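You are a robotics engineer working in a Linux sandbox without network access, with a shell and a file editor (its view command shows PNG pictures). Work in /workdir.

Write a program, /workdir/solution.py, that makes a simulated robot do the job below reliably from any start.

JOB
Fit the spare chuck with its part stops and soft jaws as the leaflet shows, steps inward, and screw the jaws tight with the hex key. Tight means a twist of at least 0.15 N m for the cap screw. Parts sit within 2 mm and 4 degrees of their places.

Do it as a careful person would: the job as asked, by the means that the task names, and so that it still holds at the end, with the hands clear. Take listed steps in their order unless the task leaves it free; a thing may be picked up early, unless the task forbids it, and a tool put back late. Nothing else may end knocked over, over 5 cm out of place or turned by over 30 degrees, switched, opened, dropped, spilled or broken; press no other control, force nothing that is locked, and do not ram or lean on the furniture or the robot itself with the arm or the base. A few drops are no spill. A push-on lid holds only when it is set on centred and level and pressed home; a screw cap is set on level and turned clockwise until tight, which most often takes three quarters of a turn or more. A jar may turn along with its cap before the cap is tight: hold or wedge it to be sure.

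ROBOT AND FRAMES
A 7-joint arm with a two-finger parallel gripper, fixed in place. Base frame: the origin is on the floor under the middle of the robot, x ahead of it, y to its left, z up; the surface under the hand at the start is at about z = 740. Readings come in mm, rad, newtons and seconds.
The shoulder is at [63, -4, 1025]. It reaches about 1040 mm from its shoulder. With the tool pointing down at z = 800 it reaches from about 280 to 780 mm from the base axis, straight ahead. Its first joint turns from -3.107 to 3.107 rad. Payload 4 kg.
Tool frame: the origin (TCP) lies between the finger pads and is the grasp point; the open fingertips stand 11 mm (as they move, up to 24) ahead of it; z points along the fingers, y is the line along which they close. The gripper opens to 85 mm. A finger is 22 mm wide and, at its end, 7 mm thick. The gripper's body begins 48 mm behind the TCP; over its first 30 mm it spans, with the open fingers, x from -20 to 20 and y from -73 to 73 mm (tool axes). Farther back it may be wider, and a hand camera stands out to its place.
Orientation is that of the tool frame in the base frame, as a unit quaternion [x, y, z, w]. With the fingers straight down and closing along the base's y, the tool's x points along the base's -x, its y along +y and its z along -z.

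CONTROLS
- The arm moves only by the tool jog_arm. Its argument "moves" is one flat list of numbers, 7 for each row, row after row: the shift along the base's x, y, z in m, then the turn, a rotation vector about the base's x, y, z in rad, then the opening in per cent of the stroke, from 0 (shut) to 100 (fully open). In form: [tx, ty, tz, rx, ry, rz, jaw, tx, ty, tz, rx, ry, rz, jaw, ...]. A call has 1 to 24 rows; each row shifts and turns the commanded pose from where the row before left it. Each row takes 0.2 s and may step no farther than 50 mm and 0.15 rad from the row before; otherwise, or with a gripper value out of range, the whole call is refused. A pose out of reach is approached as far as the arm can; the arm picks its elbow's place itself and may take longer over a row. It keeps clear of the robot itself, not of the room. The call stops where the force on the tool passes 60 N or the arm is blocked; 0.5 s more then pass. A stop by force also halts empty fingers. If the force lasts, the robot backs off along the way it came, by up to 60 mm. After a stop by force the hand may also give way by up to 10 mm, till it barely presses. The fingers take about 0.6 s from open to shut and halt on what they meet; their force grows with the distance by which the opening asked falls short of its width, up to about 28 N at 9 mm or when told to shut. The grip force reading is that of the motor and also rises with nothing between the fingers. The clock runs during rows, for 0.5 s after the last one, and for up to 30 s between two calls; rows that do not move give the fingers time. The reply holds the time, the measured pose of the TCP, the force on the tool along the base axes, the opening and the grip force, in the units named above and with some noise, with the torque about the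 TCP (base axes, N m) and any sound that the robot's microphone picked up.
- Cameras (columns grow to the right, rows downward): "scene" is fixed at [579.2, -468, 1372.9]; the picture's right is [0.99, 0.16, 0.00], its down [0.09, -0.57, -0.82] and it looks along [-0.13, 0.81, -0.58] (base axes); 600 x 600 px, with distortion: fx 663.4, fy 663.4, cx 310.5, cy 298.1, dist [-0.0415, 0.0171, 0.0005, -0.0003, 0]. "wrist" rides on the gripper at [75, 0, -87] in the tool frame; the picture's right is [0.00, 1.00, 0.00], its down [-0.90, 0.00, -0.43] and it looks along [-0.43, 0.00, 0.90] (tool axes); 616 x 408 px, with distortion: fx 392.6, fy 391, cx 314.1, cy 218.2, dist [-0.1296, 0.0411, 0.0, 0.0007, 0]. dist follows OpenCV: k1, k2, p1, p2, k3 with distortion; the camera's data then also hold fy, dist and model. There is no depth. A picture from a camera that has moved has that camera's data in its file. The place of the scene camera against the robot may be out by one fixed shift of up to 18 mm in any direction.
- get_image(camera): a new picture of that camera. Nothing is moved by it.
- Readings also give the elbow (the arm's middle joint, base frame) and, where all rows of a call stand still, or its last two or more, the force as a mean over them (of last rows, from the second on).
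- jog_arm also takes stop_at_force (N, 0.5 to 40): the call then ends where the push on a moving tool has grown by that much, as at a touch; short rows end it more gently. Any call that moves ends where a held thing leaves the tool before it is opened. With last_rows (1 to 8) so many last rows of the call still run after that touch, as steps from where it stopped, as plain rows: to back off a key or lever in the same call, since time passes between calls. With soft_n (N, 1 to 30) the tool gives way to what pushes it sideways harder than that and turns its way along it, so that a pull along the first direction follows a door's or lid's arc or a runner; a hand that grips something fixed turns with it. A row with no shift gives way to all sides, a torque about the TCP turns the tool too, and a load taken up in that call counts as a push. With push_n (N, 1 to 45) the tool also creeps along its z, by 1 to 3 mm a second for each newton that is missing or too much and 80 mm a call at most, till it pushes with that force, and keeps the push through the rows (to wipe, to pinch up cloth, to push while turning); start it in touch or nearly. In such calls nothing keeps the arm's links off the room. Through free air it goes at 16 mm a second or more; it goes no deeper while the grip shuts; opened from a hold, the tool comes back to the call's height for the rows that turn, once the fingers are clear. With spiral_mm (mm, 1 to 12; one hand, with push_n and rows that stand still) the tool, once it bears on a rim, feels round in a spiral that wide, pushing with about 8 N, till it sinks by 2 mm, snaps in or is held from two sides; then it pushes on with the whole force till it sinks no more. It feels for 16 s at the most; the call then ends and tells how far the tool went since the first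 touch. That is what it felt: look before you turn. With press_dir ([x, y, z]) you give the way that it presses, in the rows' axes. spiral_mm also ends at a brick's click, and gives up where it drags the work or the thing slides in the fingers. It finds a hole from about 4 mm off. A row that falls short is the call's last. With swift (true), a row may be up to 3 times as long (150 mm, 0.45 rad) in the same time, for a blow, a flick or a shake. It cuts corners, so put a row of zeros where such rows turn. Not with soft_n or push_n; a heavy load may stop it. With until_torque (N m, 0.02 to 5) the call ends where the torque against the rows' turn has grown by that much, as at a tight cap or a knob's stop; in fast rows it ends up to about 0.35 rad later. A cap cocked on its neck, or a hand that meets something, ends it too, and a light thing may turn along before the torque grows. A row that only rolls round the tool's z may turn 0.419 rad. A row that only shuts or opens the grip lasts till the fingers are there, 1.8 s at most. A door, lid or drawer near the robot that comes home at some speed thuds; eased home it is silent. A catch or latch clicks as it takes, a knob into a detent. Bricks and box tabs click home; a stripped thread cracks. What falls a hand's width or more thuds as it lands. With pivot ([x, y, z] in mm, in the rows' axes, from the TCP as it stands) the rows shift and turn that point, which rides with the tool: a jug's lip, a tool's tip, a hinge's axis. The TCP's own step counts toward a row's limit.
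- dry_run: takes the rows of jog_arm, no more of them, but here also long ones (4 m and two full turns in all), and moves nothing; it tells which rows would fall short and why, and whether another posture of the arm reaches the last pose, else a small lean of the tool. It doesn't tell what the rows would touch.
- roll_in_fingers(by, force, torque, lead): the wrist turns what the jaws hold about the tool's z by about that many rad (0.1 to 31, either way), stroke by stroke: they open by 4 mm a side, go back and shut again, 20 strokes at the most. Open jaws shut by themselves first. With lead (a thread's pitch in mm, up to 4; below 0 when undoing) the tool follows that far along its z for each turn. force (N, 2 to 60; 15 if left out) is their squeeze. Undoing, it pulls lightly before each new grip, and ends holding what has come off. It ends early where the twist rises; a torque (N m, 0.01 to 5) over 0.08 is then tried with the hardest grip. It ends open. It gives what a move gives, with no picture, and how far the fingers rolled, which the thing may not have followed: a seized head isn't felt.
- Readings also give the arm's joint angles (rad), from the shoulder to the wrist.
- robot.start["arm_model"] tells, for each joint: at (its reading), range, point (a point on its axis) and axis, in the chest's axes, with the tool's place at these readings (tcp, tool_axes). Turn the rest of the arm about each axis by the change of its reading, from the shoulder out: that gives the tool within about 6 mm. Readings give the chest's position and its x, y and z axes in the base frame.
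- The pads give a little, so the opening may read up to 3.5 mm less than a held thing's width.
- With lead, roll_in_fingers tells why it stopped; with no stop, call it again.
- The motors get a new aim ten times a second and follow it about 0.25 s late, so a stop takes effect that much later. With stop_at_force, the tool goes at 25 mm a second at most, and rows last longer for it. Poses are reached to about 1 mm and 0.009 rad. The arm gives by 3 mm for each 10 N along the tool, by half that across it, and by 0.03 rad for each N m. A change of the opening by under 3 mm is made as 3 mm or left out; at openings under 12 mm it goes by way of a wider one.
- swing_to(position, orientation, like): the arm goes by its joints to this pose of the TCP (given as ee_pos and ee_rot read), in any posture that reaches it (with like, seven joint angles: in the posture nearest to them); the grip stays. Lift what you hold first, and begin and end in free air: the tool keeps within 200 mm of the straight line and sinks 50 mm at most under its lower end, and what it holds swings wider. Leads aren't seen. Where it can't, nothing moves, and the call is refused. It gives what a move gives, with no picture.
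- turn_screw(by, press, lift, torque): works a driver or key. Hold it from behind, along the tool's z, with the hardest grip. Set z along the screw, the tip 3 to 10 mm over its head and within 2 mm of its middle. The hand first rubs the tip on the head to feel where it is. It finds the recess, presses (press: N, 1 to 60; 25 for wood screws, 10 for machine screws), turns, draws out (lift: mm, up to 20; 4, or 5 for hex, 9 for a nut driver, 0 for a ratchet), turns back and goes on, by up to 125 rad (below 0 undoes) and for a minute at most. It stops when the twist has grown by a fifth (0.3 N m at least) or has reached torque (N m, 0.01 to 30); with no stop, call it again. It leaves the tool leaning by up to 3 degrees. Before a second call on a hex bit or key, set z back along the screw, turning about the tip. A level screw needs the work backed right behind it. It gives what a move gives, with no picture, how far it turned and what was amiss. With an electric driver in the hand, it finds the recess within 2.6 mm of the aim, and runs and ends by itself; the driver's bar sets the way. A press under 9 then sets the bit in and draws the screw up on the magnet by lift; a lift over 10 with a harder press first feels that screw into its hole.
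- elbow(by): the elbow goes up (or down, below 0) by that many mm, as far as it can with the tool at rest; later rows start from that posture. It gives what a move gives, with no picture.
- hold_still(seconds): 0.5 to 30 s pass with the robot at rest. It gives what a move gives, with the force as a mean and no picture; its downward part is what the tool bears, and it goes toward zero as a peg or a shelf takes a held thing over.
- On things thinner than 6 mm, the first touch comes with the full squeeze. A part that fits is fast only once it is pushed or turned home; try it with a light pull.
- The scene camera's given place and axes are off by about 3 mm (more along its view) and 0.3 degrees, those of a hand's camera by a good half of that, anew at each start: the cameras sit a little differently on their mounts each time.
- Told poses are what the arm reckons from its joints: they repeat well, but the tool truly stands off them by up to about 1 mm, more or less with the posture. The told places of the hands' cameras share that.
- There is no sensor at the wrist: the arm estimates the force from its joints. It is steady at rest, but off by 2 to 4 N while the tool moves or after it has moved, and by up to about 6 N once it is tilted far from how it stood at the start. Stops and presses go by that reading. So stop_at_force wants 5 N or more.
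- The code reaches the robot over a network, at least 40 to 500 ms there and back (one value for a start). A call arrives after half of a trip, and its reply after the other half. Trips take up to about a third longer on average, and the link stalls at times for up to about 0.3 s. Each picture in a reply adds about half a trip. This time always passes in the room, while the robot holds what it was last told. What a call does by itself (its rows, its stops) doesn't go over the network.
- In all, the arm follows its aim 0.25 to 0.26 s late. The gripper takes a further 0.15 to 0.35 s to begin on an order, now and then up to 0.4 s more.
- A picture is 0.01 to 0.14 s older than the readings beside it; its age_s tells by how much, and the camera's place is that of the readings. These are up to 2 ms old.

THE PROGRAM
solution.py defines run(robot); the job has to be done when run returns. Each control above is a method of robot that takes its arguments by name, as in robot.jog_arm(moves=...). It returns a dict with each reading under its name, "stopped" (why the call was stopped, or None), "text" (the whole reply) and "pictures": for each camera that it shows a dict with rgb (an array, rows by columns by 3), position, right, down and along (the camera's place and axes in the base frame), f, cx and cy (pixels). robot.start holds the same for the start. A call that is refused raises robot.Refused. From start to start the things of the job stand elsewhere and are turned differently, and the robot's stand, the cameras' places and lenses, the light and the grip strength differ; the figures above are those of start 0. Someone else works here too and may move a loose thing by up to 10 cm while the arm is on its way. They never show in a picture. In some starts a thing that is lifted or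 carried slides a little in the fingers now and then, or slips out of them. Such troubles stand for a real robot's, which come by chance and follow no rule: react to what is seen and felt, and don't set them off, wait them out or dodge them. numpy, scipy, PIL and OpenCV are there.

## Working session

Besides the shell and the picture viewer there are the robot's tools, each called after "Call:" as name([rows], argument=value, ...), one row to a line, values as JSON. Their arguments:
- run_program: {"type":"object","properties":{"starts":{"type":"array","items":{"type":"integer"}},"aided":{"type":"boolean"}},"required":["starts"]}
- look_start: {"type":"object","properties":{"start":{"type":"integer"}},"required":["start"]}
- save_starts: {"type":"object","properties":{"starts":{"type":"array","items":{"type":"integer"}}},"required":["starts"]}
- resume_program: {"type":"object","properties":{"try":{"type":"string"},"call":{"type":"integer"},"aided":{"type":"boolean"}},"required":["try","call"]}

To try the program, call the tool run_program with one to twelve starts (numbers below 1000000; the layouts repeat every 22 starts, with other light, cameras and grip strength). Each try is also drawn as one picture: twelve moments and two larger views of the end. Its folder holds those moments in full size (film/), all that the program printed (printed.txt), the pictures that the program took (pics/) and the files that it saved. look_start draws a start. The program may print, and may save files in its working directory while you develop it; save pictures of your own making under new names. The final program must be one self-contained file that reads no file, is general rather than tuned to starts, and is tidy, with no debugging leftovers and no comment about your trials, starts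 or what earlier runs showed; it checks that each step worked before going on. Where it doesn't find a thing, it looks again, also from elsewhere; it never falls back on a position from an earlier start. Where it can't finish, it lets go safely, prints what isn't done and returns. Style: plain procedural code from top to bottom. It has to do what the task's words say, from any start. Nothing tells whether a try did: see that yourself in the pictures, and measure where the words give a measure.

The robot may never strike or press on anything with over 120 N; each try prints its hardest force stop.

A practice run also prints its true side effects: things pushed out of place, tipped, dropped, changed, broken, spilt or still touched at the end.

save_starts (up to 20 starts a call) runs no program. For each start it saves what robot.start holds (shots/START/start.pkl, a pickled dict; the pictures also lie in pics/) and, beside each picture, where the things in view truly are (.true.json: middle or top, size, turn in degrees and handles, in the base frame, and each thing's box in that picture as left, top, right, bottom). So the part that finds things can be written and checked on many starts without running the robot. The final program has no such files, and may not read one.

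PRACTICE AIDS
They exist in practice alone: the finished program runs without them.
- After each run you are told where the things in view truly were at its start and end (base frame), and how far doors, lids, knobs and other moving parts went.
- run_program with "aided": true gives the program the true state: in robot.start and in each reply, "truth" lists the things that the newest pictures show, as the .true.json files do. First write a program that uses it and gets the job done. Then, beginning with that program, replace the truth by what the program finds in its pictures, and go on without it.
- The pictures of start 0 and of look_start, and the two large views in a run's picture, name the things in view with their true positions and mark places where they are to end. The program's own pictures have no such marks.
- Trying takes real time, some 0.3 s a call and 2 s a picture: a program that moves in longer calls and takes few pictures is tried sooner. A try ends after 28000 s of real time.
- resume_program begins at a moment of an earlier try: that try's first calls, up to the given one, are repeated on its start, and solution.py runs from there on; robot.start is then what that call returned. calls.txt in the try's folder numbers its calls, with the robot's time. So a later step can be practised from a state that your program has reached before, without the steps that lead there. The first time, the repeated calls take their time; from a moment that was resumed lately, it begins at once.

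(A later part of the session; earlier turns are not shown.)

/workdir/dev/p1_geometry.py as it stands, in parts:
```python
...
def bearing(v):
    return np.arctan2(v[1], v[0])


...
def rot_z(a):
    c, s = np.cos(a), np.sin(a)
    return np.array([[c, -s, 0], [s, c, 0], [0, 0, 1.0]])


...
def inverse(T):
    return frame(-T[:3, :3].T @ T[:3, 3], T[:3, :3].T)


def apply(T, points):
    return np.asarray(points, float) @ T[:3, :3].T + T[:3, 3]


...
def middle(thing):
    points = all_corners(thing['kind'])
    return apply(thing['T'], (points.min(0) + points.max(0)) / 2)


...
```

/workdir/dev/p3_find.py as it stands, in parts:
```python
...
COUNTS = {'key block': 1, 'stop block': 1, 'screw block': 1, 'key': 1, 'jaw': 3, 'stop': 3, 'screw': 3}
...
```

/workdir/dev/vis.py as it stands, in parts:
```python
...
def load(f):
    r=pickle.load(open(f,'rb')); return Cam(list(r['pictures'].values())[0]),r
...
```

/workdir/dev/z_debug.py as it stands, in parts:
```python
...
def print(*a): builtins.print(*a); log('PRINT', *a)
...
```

Call:
run_program(starts=[11,12,13,14,15,16,17,18,19,20,21], aided=true)

```text
start 11: the program ran to its end; ended at 81 s after 52 calls; force stops 0; side effects: none; picture: runs/016_start11/film.png
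truly, at the start (base frame, mm): part stop middle [495.0, 267.0, 760.0], turned 153.0 degrees; soft jaw middle [783.0, 394.0, 755.0], turned -120.0 degrees; part stop middle [623.0, 411.0, 760.0], turned 127.0 degrees; soft jaw middle [731.0, 327.0, 755.0], turned 173.0 degrees; part stop middle [686.0, 372.0, 760.0], turned -163.0 degrees; soft jaw middle [579.0, 344.0, 755.0], turned -153.0 degrees; cap screw middle [542.0, -168.0, 745.0], turned 155.0 degrees; cap screw middle [608.0, 62.0, 745.0], turned -170.0 degrees; cap screw middle [530.0, 147.0, 745.0], turned 78.0 degrees; screw block middle [570.0, -50.0, 753.0], turned -90.0 degrees; hex key middle [744.0, -85.0, 793.0], turned -107.0 degrees
truly, at the end (base frame, mm): part stop middle [495.0, 267.0, 760.0], turned 153.0 degrees; soft jaw middle [783.0, 394.0, 755.0], turned -120.0 degrees; part stop middle [623.0, 411.0, 760.0], turned 127.0 degrees; soft jaw middle [731.0, 327.0, 755.0], turned 173.0 degrees; part stop middle [686.0, 372.0, 760.0], turned -163.0 degrees; soft jaw middle [579.0, 344.0, 755.0], turned -153.0 degrees; cap screw middle [542.0, -168.0, 745.0], turned 155.0 degrees; cap screw middle [608.0, 62.0, 745.0], turned -170.0 degrees; cap screw middle [530.0, 147.0, 745.0], turned 78.0 degrees; screw block middle [570.0, -50.0, 753.0], turned -90.0 degrees; key block middle [744.0, -85.0, 763.0], turned -107.0 degrees; leaflet middle [968.0, 213.0, 873.0], turned -99.0 degrees; stop block middle [570.0, 450.0, 751.0], turned -90.0 degrees

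start 12: the program ran to its end; ended at 85 s after 53 calls; force stops 0; side effects: none; picture: runs/016_start12/film.png
truly, at the start (base frame, mm): part stop middle [813.0, -142.0, 760.0], turned -5.0 degrees; soft jaw middle [725.0, 46.0, 755.0], turned 73.0 degrees; part stop middle [490.0, -225.0, 760.0], turned 43.0 degrees; soft jaw middle [790.0, -211.0, 755.0], turned -160.0 degrees; part stop middle [583.0, -187.0, 760.0], turned 134.0 degrees; soft jaw middle [667.0, -245.0, 755.0], turned -79.0 degrees; cap screw middle [427.0, -279.0, 745.0], turned 124.0 degrees; cap screw middle [378.0, -249.0, 745.0], turned 173.0 degrees; cap screw middle [402.0, -424.0, 745.0], turned 27.0 degrees; stop block middle [651.0, -85.0, 751.0], turned -135.0 degrees; hex key middle [492.0, -510.0, 793.0], turned -126.0 degrees
truly, at the end (base frame, mm): part stop middle [813.0, -142.0, 760.0], turned -5.0 degrees; soft jaw middle [725.0, 46.0, 755.0], turned 73.0 degrees; part stop middle [490.0, -225.0, 760.0], turned 43.0 degrees; soft jaw middle [790.0, -211.0, 755.0], turned -160.0 degrees; part stop middle [583.0, -187.0, 760.0], turned 134.0 degrees; soft jaw middle [667.0, -245.0, 755.0], turned -79.0 degrees; cap screw middle [427.0, -279.0, 745.0], turned 124.0 degrees; cap screw middle [378.0, -249.0, 745.0], turned 173.0 degrees; cap screw middle [402.0, -424.0, 745.0], turned 27.0 degrees; hex key middle [492.0, -510.0, 793.0], turned -126.0 degrees; key block middle [492.0, -510.0, 763.0], turned -126.0 degrees; screw block middle [297.0, -438.0, 753.0], turned -135.0 degrees; leaflet middle [702.0, -595.0, 873.0], turned -128.0 degrees; stop block middle [651.0, -85.0, 751.0], turned -135.0 degrees

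start 13: the program ran to its end; ended at 91 s after 53 calls; force stops 0; side effects: none; picture: runs/016_start13/film.png
truly, at the start (base frame, mm): part stop middle [601.0, 270.0, 760.0], turned 177.0 degrees; soft jaw middle [603.0, 547.0, 755.0], turned 108.0 degrees; part stop middle [489.0, 229.0, 760.0], turned 105.0 degrees; soft jaw middle [727.0, 525.0, 755.0], turned 75.0 degrees; part stop middle [680.0, 236.0, 772.0], turned 157.0 degrees; soft jaw middle [789.0, 338.0, 755.0], turned 124.0 degrees; cap screw middle [513.0, 117.0, 745.0], turned -160.0 degrees; cap screw middle [494.0, 182.0, 745.0], turned 180.0 degrees; cap screw middle [663.0, -191.0, 745.0], turned -75.0 degrees; screw block middle [570.0, -100.0, 753.0], turned -90.0 degrees; hex key middle [746.0, -106.0, 793.0], turned -65.0 degrees
truly, at the end (base frame, mm): part stop middle [601.0, 270.0, 760.0], turned 177.0 degrees; soft jaw middle [603.0, 547.0, 755.0], turned 108.0 degrees; part stop middle [489.0, 229.0, 760.0], turned 105.0 degrees; soft jaw middle [727.0, 525.0, 755.0], turned 75.0 degrees; part stop middle [680.0, 236.0, 772.0], turned 157.0 degrees; soft jaw middle [789.0, 338.0, 755.0], turned 124.0 degrees; cap screw middle [513.0, 117.0, 745.0], turned -160.0 degrees; cap screw middle [494.0, 182.0, 745.0], turned 180.0 degrees; cap screw middle [663.0, -191.0, 745.0], turned -75.0 degrees; screw block middle [570.0, -100.0, 753.0], turned -90.0 degrees; key block middle [746.0, -106.0, 763.0], turned -65.0 degrees; leaflet middle [952.0, 135.0, 873.0], turned -87.0 degrees; stop block middle [570.0, 400.0, 751.0], turned -90.0 degrees

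start 14: the program ran to its end; ended at 94 s after 52 calls; force stops 0; side effects: none; picture: runs/016_start14/film.png
truly, at the start (base frame, mm): part stop middle [509.0, 6.0, 760.0], turned -61.0 degrees; soft jaw middle [644.0, 138.0, 755.0], turned -157.0 degrees; part stop middle [774.0, 241.0, 760.0], turned 173.0 degrees; soft jaw middle [796.0, 117.0, 755.0], turned -166.0 degrees; part stop middle [533.0, 84.0, 760.0], turned 14.0 degrees; soft jaw middle [686.0, 294.0, 755.0], turned 175.0 degrees; cap screw middle [626.0, -149.0, 745.0], turned -177.0 degrees; cap screw middle [625.0, -227.0, 745.0], turned 88.0 degrees; cap screw middle [497.0, -175.0, 745.0], turned -110.0 degrees; screw block middle [570.0, -250.0, 753.0], turned -90.0 degrees; hex key middle [715.0, -175.0, 793.0], turned -83.0 degrees; key block middle [715.0, -175.0, 763.0], turned -83.0 degrees
truly, at the end (base frame, mm): part stop middle [509.0, 6.0, 760.0], turned -61.0 degrees; soft jaw middle [644.0, 138.0, 755.0], turned -157.0 degrees; part stop middle [774.0, 241.0, 760.0], turned 173.0 degrees; soft jaw middle [796.0, 117.0, 755.0], turned -166.0 degrees; part stop middle [533.0, 84.0, 760.0], turned 14.0 degrees; soft jaw middle [686.0, 294.0, 755.0], turned 175.0 degrees; cap screw middle [626.0, -149.0, 745.0], turned -177.0 degrees; cap screw middle [625.0, -227.0, 745.0], turned 88.0 degrees; cap screw middle [497.0, -175.0, 745.0], turned -110.0 degrees; hex key middle [715.0, -175.0, 793.0], turned -83.0 degrees; key block middle [715.0, -175.0, 763.0], turned -83.0 degrees; screw block middle [570.0, -250.0, 753.0], turned -90.0 degrees; leaflet middle [957.0, 62.0, 873.0], turned -86.0 degrees; stop block middle [570.0, 250.0, 751.0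], turned -90.0 degrees

start 15: the program ran to its end; ended at 83 s after 51 calls; force stops 0; side effects: none; picture: runs/016_start15/film.png
truly, at the start (base frame, mm): part stop middle [282.0, 744.0, 760.0], turned -21.0 degrees; soft jaw middle [-19.0, 591.0, 755.0], turned 104.0 degrees; part stop middle [149.0, 615.0, 760.0], turned 100.0 degrees; soft jaw middle [309.0, 437.0, 755.0], turned -105.0 degrees; part stop middle [144.0, 569.0, 760.0], turned 114.0 degrees; soft jaw middle [22.0, 710.0, 755.0], turned 109.0 degrees; cap screw middle [382.0, 473.0, 745.0], turned -89.0 degrees; cap screw middle [476.0, 466.0, 745.0], turned -130.0 degrees; cap screw middle [310.0, 511.0, 745.0], turned -123.0 degrees; stop block middle [50.0, 520.0, 751.0], turned 0.0 degrees
truly, at the end (base frame, mm): part stop middle [282.0, 744.0, 760.0], turned -21.0 degrees; soft jaw middle [-19.0, 591.0, 755.0], turned 104.0 degrees; part stop middle [149.0, 615.0, 760.0], turned 100.0 degrees; soft jaw middle [309.0, 437.0, 755.0], turned -105.0 degrees; part stop middle [144.0, 569.0, 760.0], turned 114.0 degrees; soft jaw middle [22.0, 710.0, 755.0], turned 109.0 degrees; cap screw middle [382.0, 473.0, 745.0], turned -89.0 degrees; cap screw middle [476.0, 466.0, 745.0], turned -130.0 degrees; cap screw middle [310.0, 511.0, 745.0], turned -123.0 degrees; hex key middle [500.0, 628.0, 793.0], turned -3.0 degrees; key block middle [500.0, 628.0, 763.0], turned -3.0 degrees; screw block middle [550.0, 520.0, 753.0], turned 0.0 degrees; leaflet middle [344.0, 899.0, 873.0], turned 1.0 degrees; stop block middle [50.0, 520.0, 751.0], turned 0.0 degrees

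start 16: the program ran to its end; ended at 83 s after 53 calls; force stops 0; side effects: none; picture: runs/016_start16/film.png
truly, at the start (base frame, mm): part stop middle [679.0, 260.0, 760.0], turned 154.0 degrees; soft jaw middle [501.0, 198.0, 755.0], turned 31.0 degrees; part stop middle [707.0, 421.0, 760.0], turned -179.0 degrees; soft jaw middle [495.0, 283.0, 755.0], turned -38.0 degrees; part stop middle [640.0, 232.0, 760.0], turned 10.0 degrees; soft jaw middle [569.0, 130.0, 755.0], turned 166.0 degrees; cap screw middle [508.0, -97.0, 745.0], turned -118.0 degrees; cap screw middle [508.0, -388.0, 745.0], turned 117.0 degrees; cap screw middle [645.0, -200.0, 745.0], turned 46.0 degrees; stop block middle [570.0, 250.0, 751.0], turned -90.0 degrees
truly, at the end (base frame, mm): part stop middle [679.0, 260.0, 760.0], turned 154.0 degrees; soft jaw middle [501.0, 198.0, 755.0], turned 31.0 degrees; part stop middle [707.0, 421.0, 760.0], turned -179.0 degrees; soft jaw middle [495.0, 283.0, 755.0], turned -38.0 degrees; part stop middle [640.0, 232.0, 760.0], turned 10.0 degrees; soft jaw middle [569.0, 130.0, 755.0], turned 166.0 degrees; cap screw middle [508.0, -97.0, 745.0], turned -118.0 degrees; cap screw middle [508.0, -388.0, 745.0], turned 117.0 degrees; cap screw middle [645.0, -200.0, 745.0], turned 46.0 degrees; hex key middle [768.0, -162.0, 793.0], turned -93.0 degrees; key block middle [768.0, -162.0, 763.0], turned -93.0 degrees; leaflet middle [941.0, -24.0, 873.0], turned -96.0 degrees; screw block middle [570.0, -250.0, 753.0], turned -90.0 degrees; stop block middle [570.0, 250.0, 751.0], turned -90.0 degrees

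start 17: the program ran to its end; ended at 89 s after 51 calls; force stops 0; side effects: none; picture: runs/016_start17/film.png
truly, at the start (base frame, mm): part stop middle [378.0, 576.0, 760.0], turned -171.0 degrees; soft jaw middle [309.0, 563.0, 755.0], turned -119.0 degrees; part stop middle [257.0, 440.0, 760.0], turned -81.0 degrees; soft jaw middle [490.0, 572.0, 755.0], turned -146.0 degrees; part stop middle [522.0, 403.0, 772.0], turned -15.0 degrees; soft jaw middle [273.0, 347.0, 755.0], turned -3.0 degrees; cap screw middle [638.0, 200.0, 745.0], turned 34.0 degrees; cap screw middle [453.0, 308.0, 745.0], turned -96.0 degrees; cap screw middle [724.0, 87.0, 745.0], turned -178.0 degrees; stop block middle [191.0, 545.0, 751.0], turned -45.0 degrees
truly, at the end (base frame, mm): part stop middle [378.0, 576.0, 760.0], turned -171.0 degrees; soft jaw middle [309.0, 563.0, 755.0], turned -119.0 degrees; part stop middle [257.0, 440.0, 760.0], turned -81.0 degrees; soft jaw middle [490.0, 572.0, 755.0], turned -146.0 degrees; part stop middle [522.0, 403.0, 772.0], turned -15.0 degrees; soft jaw middle [273.0, 347.0, 755.0], turned -3.0 degrees; cap screw middle [638.0, 200.0, 745.0], turned 34.0 degrees; cap screw middle [453.0, 308.0, 745.0], turned -96.0 degrees; cap screw middle [724.0, 87.0, 745.0], turned -178.0 degrees; hex key middle [664.0, 336.0, 793.0], turned -18.0 degrees; key block middle [664.0, 336.0, 763.0], turned -18.0 degrees; screw block middle [544.0, 191.0, 753.0], turned -45.0 degrees; stop block middle [191.0, 545.0, 751.0], turned -45.0 degrees; leaflet middle [605.0, 702.0, 873.0], turned -54.0 degrees

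start 18: the program ran to its end; ended at 81 s after 53 calls; force stops 0; side effects: none; picture: runs/016_start18/film.png
truly, at the start (base frame, mm): part stop middle [829.0, 400.0, 760.0], turned -42.0 degrees; soft jaw middle [675.0, 352.0, 755.0], turned 150.0 degrees; part stop middle [756.0, 422.0, 760.0], turned -121.0 degrees; soft jaw middle [502.0, 352.0, 755.0], turned 62.0 degrees; part stop middle [472.0, 497.0, 760.0], turned 168.0 degrees; soft jaw middle [516.0, 207.0, 755.0], turned 144.0 degrees; cap screw middle [724.0, -33.0, 745.0], turned -91.0 degrees; cap screw middle [647.0, -18.0, 745.0], turned 27.0 degrees; cap screw middle [504.0, -133.0, 745.0], turned -18.0 degrees; stop block middle [570.0, 400.0, 751.0], turned -90.0 degrees
truly, at the end (base frame, mm): part stop middle [829.0, 400.0, 760.0], turned -42.0 degrees; soft jaw middle [675.0, 352.0, 755.0], turned 150.0 degrees; part stop middle [756.0, 422.0, 760.0], turned -121.0 degrees; soft jaw middle [502.0, 352.0, 755.0], turned 62.0 degrees; soft jaw middle [516.0, 207.0, 755.0], turned 144.0 degrees; cap screw middle [724.0, -33.0, 745.0], turned -91.0 degrees; cap screw middle [647.0, -18.0, 745.0], turned 27.0 degrees; cap screw middle [504.0, -133.0, 745.0], turned -18.0 degrees; leaflet middle [922.0, 45.0, 873.0], turned -93.0 degrees; screw block middle [570.0, -100.0, 753.0], turned -90.0 degrees; hex key middle [704.0, -158.0, 793.0], turned -58.0 degrees; stop block middle [570.0, 400.0, 751.0], turned -90.0 degrees; key block middle [704.0, -158.0, 763.0], turned -58.0 degrees

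start 19: the program ran to its end; ended at 89 s after 53 calls; force stops 0; side effects: none; picture: runs/016_start19/film.png
truly, at the start (base frame, mm): part stop middle [656.0, 321.0, 760.0], turned -149.0 degrees; soft jaw middle [546.0, 237.0, 755.0], turned -142.0 degrees; part stop middle [517.0, 147.0, 760.0], turned -166.0 degrees; soft jaw middle [686.0, 267.0, 755.0], turned -161.0 degrees; part stop middle [661.0, 413.0, 760.0], turned 76.0 degrees; soft jaw middle [710.0, 454.0, 755.0], turned -69.0 degrees; cap screw middle [510.0, -4.0, 745.0], turned 123.0 degrees; cap screw middle [530.0, 66.0, 745.0], turned -146.0 degrees; cap screw middle [658.0, -228.0, 745.0], turned -180.0 degrees; hex key middle [703.0, -121.0, 793.0], turned -110.0 degrees; screw block middle [570.0, -150.0, 753.0], turned -90.0 degrees; key block middle [703.0, -121.0, 763.0], turned -110.0 degrees
truly, at the end (base frame, mm): part stop middle [656.0, 321.0, 760.0], turned -149.0 degrees; soft jaw middle [546.0, 237.0, 755.0], turned -142.0 degrees; part stop middle [517.0, 147.0, 760.0], turned -166.0 degrees; soft jaw middle [686.0, 267.0, 755.0], turned -161.0 degrees; part stop middle [661.0, 413.0, 760.0], turned 76.0 degrees; soft jaw middle [710.0, 454.0, 755.0], turned -69.0 degrees; cap screw middle [510.0, -4.0, 745.0], turned 123.0 degrees; cap screw middle [530.0, 66.0, 745.0], turned -146.0 degrees; cap screw middle [658.0, -228.0, 745.0], turned -180.0 degrees; hex key middle [703.0, -121.0, 793.0], turned -110.0 degrees; key block middle [703.0, -121.0, 763.0], turned -110.0 degrees; leaflet middle [877.0, 207.0, 873.0], turned -88.0 degrees; screw block middle [570.0, -150.0, 753.0], turned -90.0 degrees; stop block middle [570.0, 350.0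, 751.0], turned -90.0 degrees

start 20: the program ran to its end; ended at 81 s after 52 calls; force stops 0; side effects: none; picture: runs/016_start20/film.png
truly, at the start (base frame, mm): part stop middle [528.0, 172.0, 760.0], turned -20.0 degrees; soft jaw middle [701.0, 321.0, 755.0], turned 6.0 degrees; part stop middle [626.0, 336.0, 760.0], turned 37.0 degrees; soft jaw middle [672.0, 538.0, 755.0], turned 117.0 degrees; part stop middle [468.0, 385.0, 760.0], turned 147.0 degrees; soft jaw middle [556.0, 518.0, 755.0], turned -20.0 degrees; cap screw middle [484.0, 63.0, 745.0], turned 180.0 degrees; cap screw middle [612.0, 6.0, 745.0], turned -98.0 degrees; cap screw middle [599.0, -204.0, 745.0], turned 148.0 degrees; stop block middle [570.0, 400.0, 751.0], turned -90.0 degrees
truly, at the end (base frame, mm): part stop middle [528.0, 172.0, 760.0], turned -20.0 degrees; soft jaw middle [701.0, 321.0, 755.0], turned 6.0 degrees; part stop middle [626.0, 336.0, 760.0], turned 37.0 degrees; soft jaw middle [672.0, 538.0, 755.0], turned 117.0 degrees; part stop middle [468.0, 385.0, 760.0], turned 147.0 degrees; soft jaw middle [556.0, 518.0, 755.0], turned -20.0 degrees; cap screw middle [484.0, 63.0, 745.0], turned 180.0 degrees; cap screw middle [612.0, 6.0, 745.0], turned -98.0 degrees; cap screw middle [599.0, -204.0, 745.0], turned 148.0 degrees; hex key middle [704.0, -64.0, 793.0], turned -59.0 degrees; key block middle [704.0, -64.0, 763.0], turned -59.0 degrees; screw block middle [570.0, -100.0, 753.0], turned -90.0 degrees; leaflet middle [958.0, 114.0, 873.0], turned -85.0 degrees; stop block middle [570.0, 400.0, 751.0], turned -90.0 degrees

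start 21: the program ran to its end; ended at 85 s after 53 calls; force stops 0; side effects: none; picture: runs/016_start21/film.png
truly, at the start (base frame, mm): part stop middle [524.0, 109.0, 760.0], turned -142.0 degrees; soft jaw middle [494.0, 198.0, 755.0], turned -15.0 degrees; part stop middle [646.0, 272.0, 760.0], turned 172.0 degrees; soft jaw middle [772.0, 196.0, 755.0], turned 179.0 degrees; part stop middle [469.0, 367.0, 760.0], turned 106.0 degrees; soft jaw middle [756.0, 459.0, 755.0], turned -174.0 degrees; cap screw middle [551.0, -48.0, 745.0], turned -50.0 degrees; cap screw middle [673.0, -300.0, 745.0], turned 168.0 degrees; cap screw middle [481.0, 89.0, 745.0], turned 136.0 degrees; screw block middle [570.0, -200.0, 753.0], turned -90.0 degrees; hex key middle [782.0, -152.0, 793.0], turned -89.0 degrees; key block middle [782.0, -152.0, 763.0], turned -89.0 degrees
truly, at the end (base frame, mm): part stop middle [524.0, 109.0, 760.0], turned -142.0 degrees; soft jaw middle [494.0, 198.0, 755.0], turned -15.0 degrees; part stop middle [646.0, 272.0, 760.0], turned 172.0 degrees; soft jaw middle [772.0, 196.0, 755.0], turned 179.0 degrees; part stop middle [469.0, 367.0, 760.0], turned 106.0 degrees; soft jaw middle [756.0, 459.0, 755.0], turned -174.0 degrees; cap screw middle [551.0, -48.0, 745.0], turned -50.0 degrees; cap screw middle [673.0, -300.0, 745.0], turned 168.0 degrees; cap screw middle [481.0, 89.0, 745.0], turned 136.0 degrees; hex key middle [782.0, -152.0, 793.0], turned -89.0 degrees; key block middle [782.0, -152.0, 763.0], turned -89.0 degrees; screw block middle [570.0, -200.0, 753.0], turned -90.0 degrees; stop block middle [570.0, 300.0, 751.0], turned -90.0 degrees; leaflet middle [981.0, 138.0, 873.0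], turned -82.0 degrees
```

```bash
cd /workdir; ls -la runs/015_start3; cat runs/015_start3/printed.txt; tail -3 runs/015_start3/log.txt | cut -c1-200; tail -3 runs/015_start3/calls.txt; free -m
cat >> tmp/lib.py <<'E'
def records(d):
    out=[]
    with open(d+'/record.pkl','rb') as f:
        while True:
            try: out.append(pickle.load(f))
            except EOFError: break
    return out
NAME={'part stop':'stop','cap screw':'screw','soft jaw':'jaw','hex key':'key'}
def sdir(s): return glob.glob(f'/workdir/runs/01[56]_start{s}')[0]
E
cat > tmp/t11.py <<'E'
exec(open('/workdir/tmp/lib.py').read())
for s in range(22):
    d=sdir(s)
    if not os.path.exists(d+'/job.pkl'): print(s,'none'); continue
    job=pickle.load(open(d+'/job.pkl','rb')); truth={}
    for n,k,r in records(d):
        if n=='get_image':
            for t in r['truth']: truth[t['name'],round(t['centre'][0]),round(t['centre'][1])]=t
    C=job['chuck']['T']; found=job['things'][4:]; used=set(); line=''
    tb=apply(inverse(C),np.c_[job['table'][:,0],np.zeros(len(job['table']))])
    for t in truth.values():
        k=NAME.get(t['name'],t['name'])
        if k=='leaflet':
            T=found[0]['T']; line+=f" L{found[0]['score']:.2f}{rot_z(-bearing(T[:3,0]))@(np.array(t['centre'])-T[:3,3])}"; used.add(0); continue
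        if k not in COUNTS: line+=f" OTHER {k} {apply(inverse(C),t['centre'])}"; continue
        c=[(np.linalg.norm(middle(f)-t['centre']),i) for i,f in enumerate(found) if f['kind']==k]
        if c and min(c)[0]<8:
            used.add(min(c)[1]); f=found[min(c)[1]]
            if f['score']<0.7 or min(c)[0]>2: line+=f" {k}:{f['score']:.2f}/{min(c)[0]:.1f}"
        else: line+=f" MISSED {k} {t['centre']}"
    for i,f in enumerate(found):
        if i not in used: line+=f" EXTRA {f['kind']} {middle(f)} {f['score']:.2f}"
    print(s,len(found),C[:3,3],'table',tb.min(0)[:2].round(),tb.max(0)[:2].round(),line)
E
python tmp/t11.py; grep -h REFUSED runs/01[56]*/log.txt | cut -c1-250
```

```text
total 15652
drwxr-xr-x  4 agent agent     4096 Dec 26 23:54 .
drwxr-xr-x 47 agent agent     4096 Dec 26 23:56 ..
-rw-r--r--  1 agent agent     1027 Jan  1  1970 calls.txt
drwxr-xr-x  2 agent agent     4096 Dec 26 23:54 film
-rw-r--r--  1 agent agent  1159464 Jan  1  1970 film.png
-rw-r--r--  1 agent agent     3361 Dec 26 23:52 log.txt
drwxr-xr-x  2 agent agent     4096 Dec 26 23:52 pics
-rw-r--r--  1 agent agent        0 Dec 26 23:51 printed.txt
-rw-r--r--  1 agent agent 14789692 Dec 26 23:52 record.pkl
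-rw-r--r--  1 agent agent    45774 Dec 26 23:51 solution.py
#49 picture 15
#50 t96.8 swing_to {'position': [370.11, 414.7, 912.8]} -> [369.8, 414.5, 912.7] w85.1 F[2.1, 0.2, -1.1] T[0.01, 0.25, -0.08] q[0.93, 0.6, 0.01, 1.46, -0.0, 1.07, -1.96] 
#52 picture 16
50 96.8 s swing_to
51 98.1 s hold_still
52 98.5 s get_image
               total        used        free      shared  buff/cache   available
Mem:            3984         354        3612          13         237        3629
Swap:              0           0           0
0 14 [572.6  289.61 801.09] table [-237. -651.] [456. 647.]  L0.94[ 95.34  -3.71 132.91] OTHER steel parts dish [ 350.74 -499.82  -40.09]
1 14 [714.09  78.31 800.79] table [-231. -693.] [456. 665.]  L0.92[ 95.15   0.51 133.21] key block:0.65/0.6 OTHER steel parts dish [ 349.08 -500.54  -39.79]
2 14 [ 431.39 -431.59  800.55] table [-234. -717.] [421. 651.]  L0.90[ 94.71  -1.09 133.45] OTHER steel parts dish [ 350.3  -499.1   -39.55]
3 none
4 14 [502.27 289.39 801.4 ] table [-234. -718.] [364. 661.]  L0.90[ 94.35  -6.13 132.6 ] OTHER steel parts dish [ 350.67 -499.02  -40.4 ]
5 14 [610.18 199.6  801.05] table [-231. -710.] [420. 645.]  L0.92[ 94.92   1.18 132.95] OTHER steel parts dish [ 350.29 -499.27  -40.05]
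6 14 [660.28   0.01 800.93] table [-230. -715.] [415. 650.]  key:0.81/2.1 L0.95[ 94.63  -4.57 133.07] OTHER steel parts dish [ 350.03 -499.79  -39.93]
7 14 [610.39 150.57 801.54] table [-230. -715.] [450. 650.]  key:0.87/2.4 L0.89[ 92.04  -9.13 132.46] OTHER steel parts dish [ 348.87 -501.09  -40.54]
8 14 [430.78 361.17 800.19] table [-230. -714.] [301. 650.]  stop:0.66/1.3 L0.94[ 94.87   0.56 133.81] OTHER steel parts dish [ 349.53 -500.57  -39.19]
9 14 [459.96 149.44 801.05] table [-230. -715.] [300. 650.]  L0.94[ 94.18   2.34 132.95] OTHER steel parts dish [ 350.37 -499.21  -40.05]
10 14 [360.19 501.9  801.16] table [-233. -704.] [456. 647.]  key:0.66/0.9 L0.92[ 94.4    1.14 132.84] OTHER steel parts dish [ 350.87 -500.28  -40.16]
11 14 [659.48 199.75 800.74] table [-230. -645.] [450. 645.]  L0.91[ 95.07  -6.32 133.26] key block:0.68/0.9 OTHER steel parts dish [ 350.6  -499.7   -39.74]
12 14 [ 538.01 -325.58  801.  ] table [-233. -714.] [329. 658.]  L0.92[ 92.84   3.04 133.  ] OTHER steel parts dish [ 348.71 -500.35  -40.  ]
13 14 [660.23 149.59 800.96] table [-230. -710.] [455. 650.]  stop:0.72/2.6 key:0.90/2.3 L0.89[ 95.63  -5.23 133.04] OTHER steel parts dish [ 349.97 -499.44  -39.96]
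14 14 [660.1   -0.18 801.28] table [-231. -715.] [415. 650.]  L0.90[ 93.38   3.81 132.72] OTHER steel parts dish [ 350.59 -499.33  -40.28]
15 14 [299.62 609.78 800.76] table [-230. -710.] [455. 705.]  L0.95[ 93.22  -0.41 133.24]
16 14 [660.19  -0.73 800.87] table [-230. -715.] [410. 650.]  L0.90[ 93.9   -5.38 133.13] OTHER steel parts dish [ 350.35 -498.89  -39.87]
17 14 [431.34 431.34 801.01] table [-233. -718.] [392. 654.]  key:0.86/2.1 L0.89[ 93.98   5.86 132.99] OTHER steel parts dish [ 349.82 -499.72  -40.01]
18 14 [660.02 151.01 802.06] table [-230. -710.] [455. 650.]  stop:0.99/2.3 stop:0.98/2.5 screw:0.96/2.1 screw:0.98/2.4 screw:0.92/2.1 key:0.69/1.6 L0.91[ 94.17   0.45 131.94] OTHER steel parts dish [ 349.37 -501.43  -41.06]
19 14 [660.36  98.47 801.78] table [-230. -650.] [324. 650.]  screw:0.92/2.1 screw:0.87/2.1 key block:0.64/1.2 L0.88[ 96.73   1.34 132.22] OTHER steel parts dish [ 350.62 -497.78  -40.78]
20 14 [660.15 150.19 800.84] table [-230. -715.] [450. 650.]  L0.91[ 93.89  -2.68 133.16] OTHER steel parts dish [ 350.24 -499.93  -39.84]
21 14 [660.25  49.48 800.99] table [-231. -710.] [329. 650.]  L0.96[ 94.14   3.56 133.01] OTHER steel parts dish [ 350.3  -499.09  -39.99]
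#26 swing_to {'position': [324.23, -142.76, 988.47]} like [-0.64 -0.15  0.06  2.26 -0.28  0.75  0.76] REFUSED it found no way there; nothing moved
```

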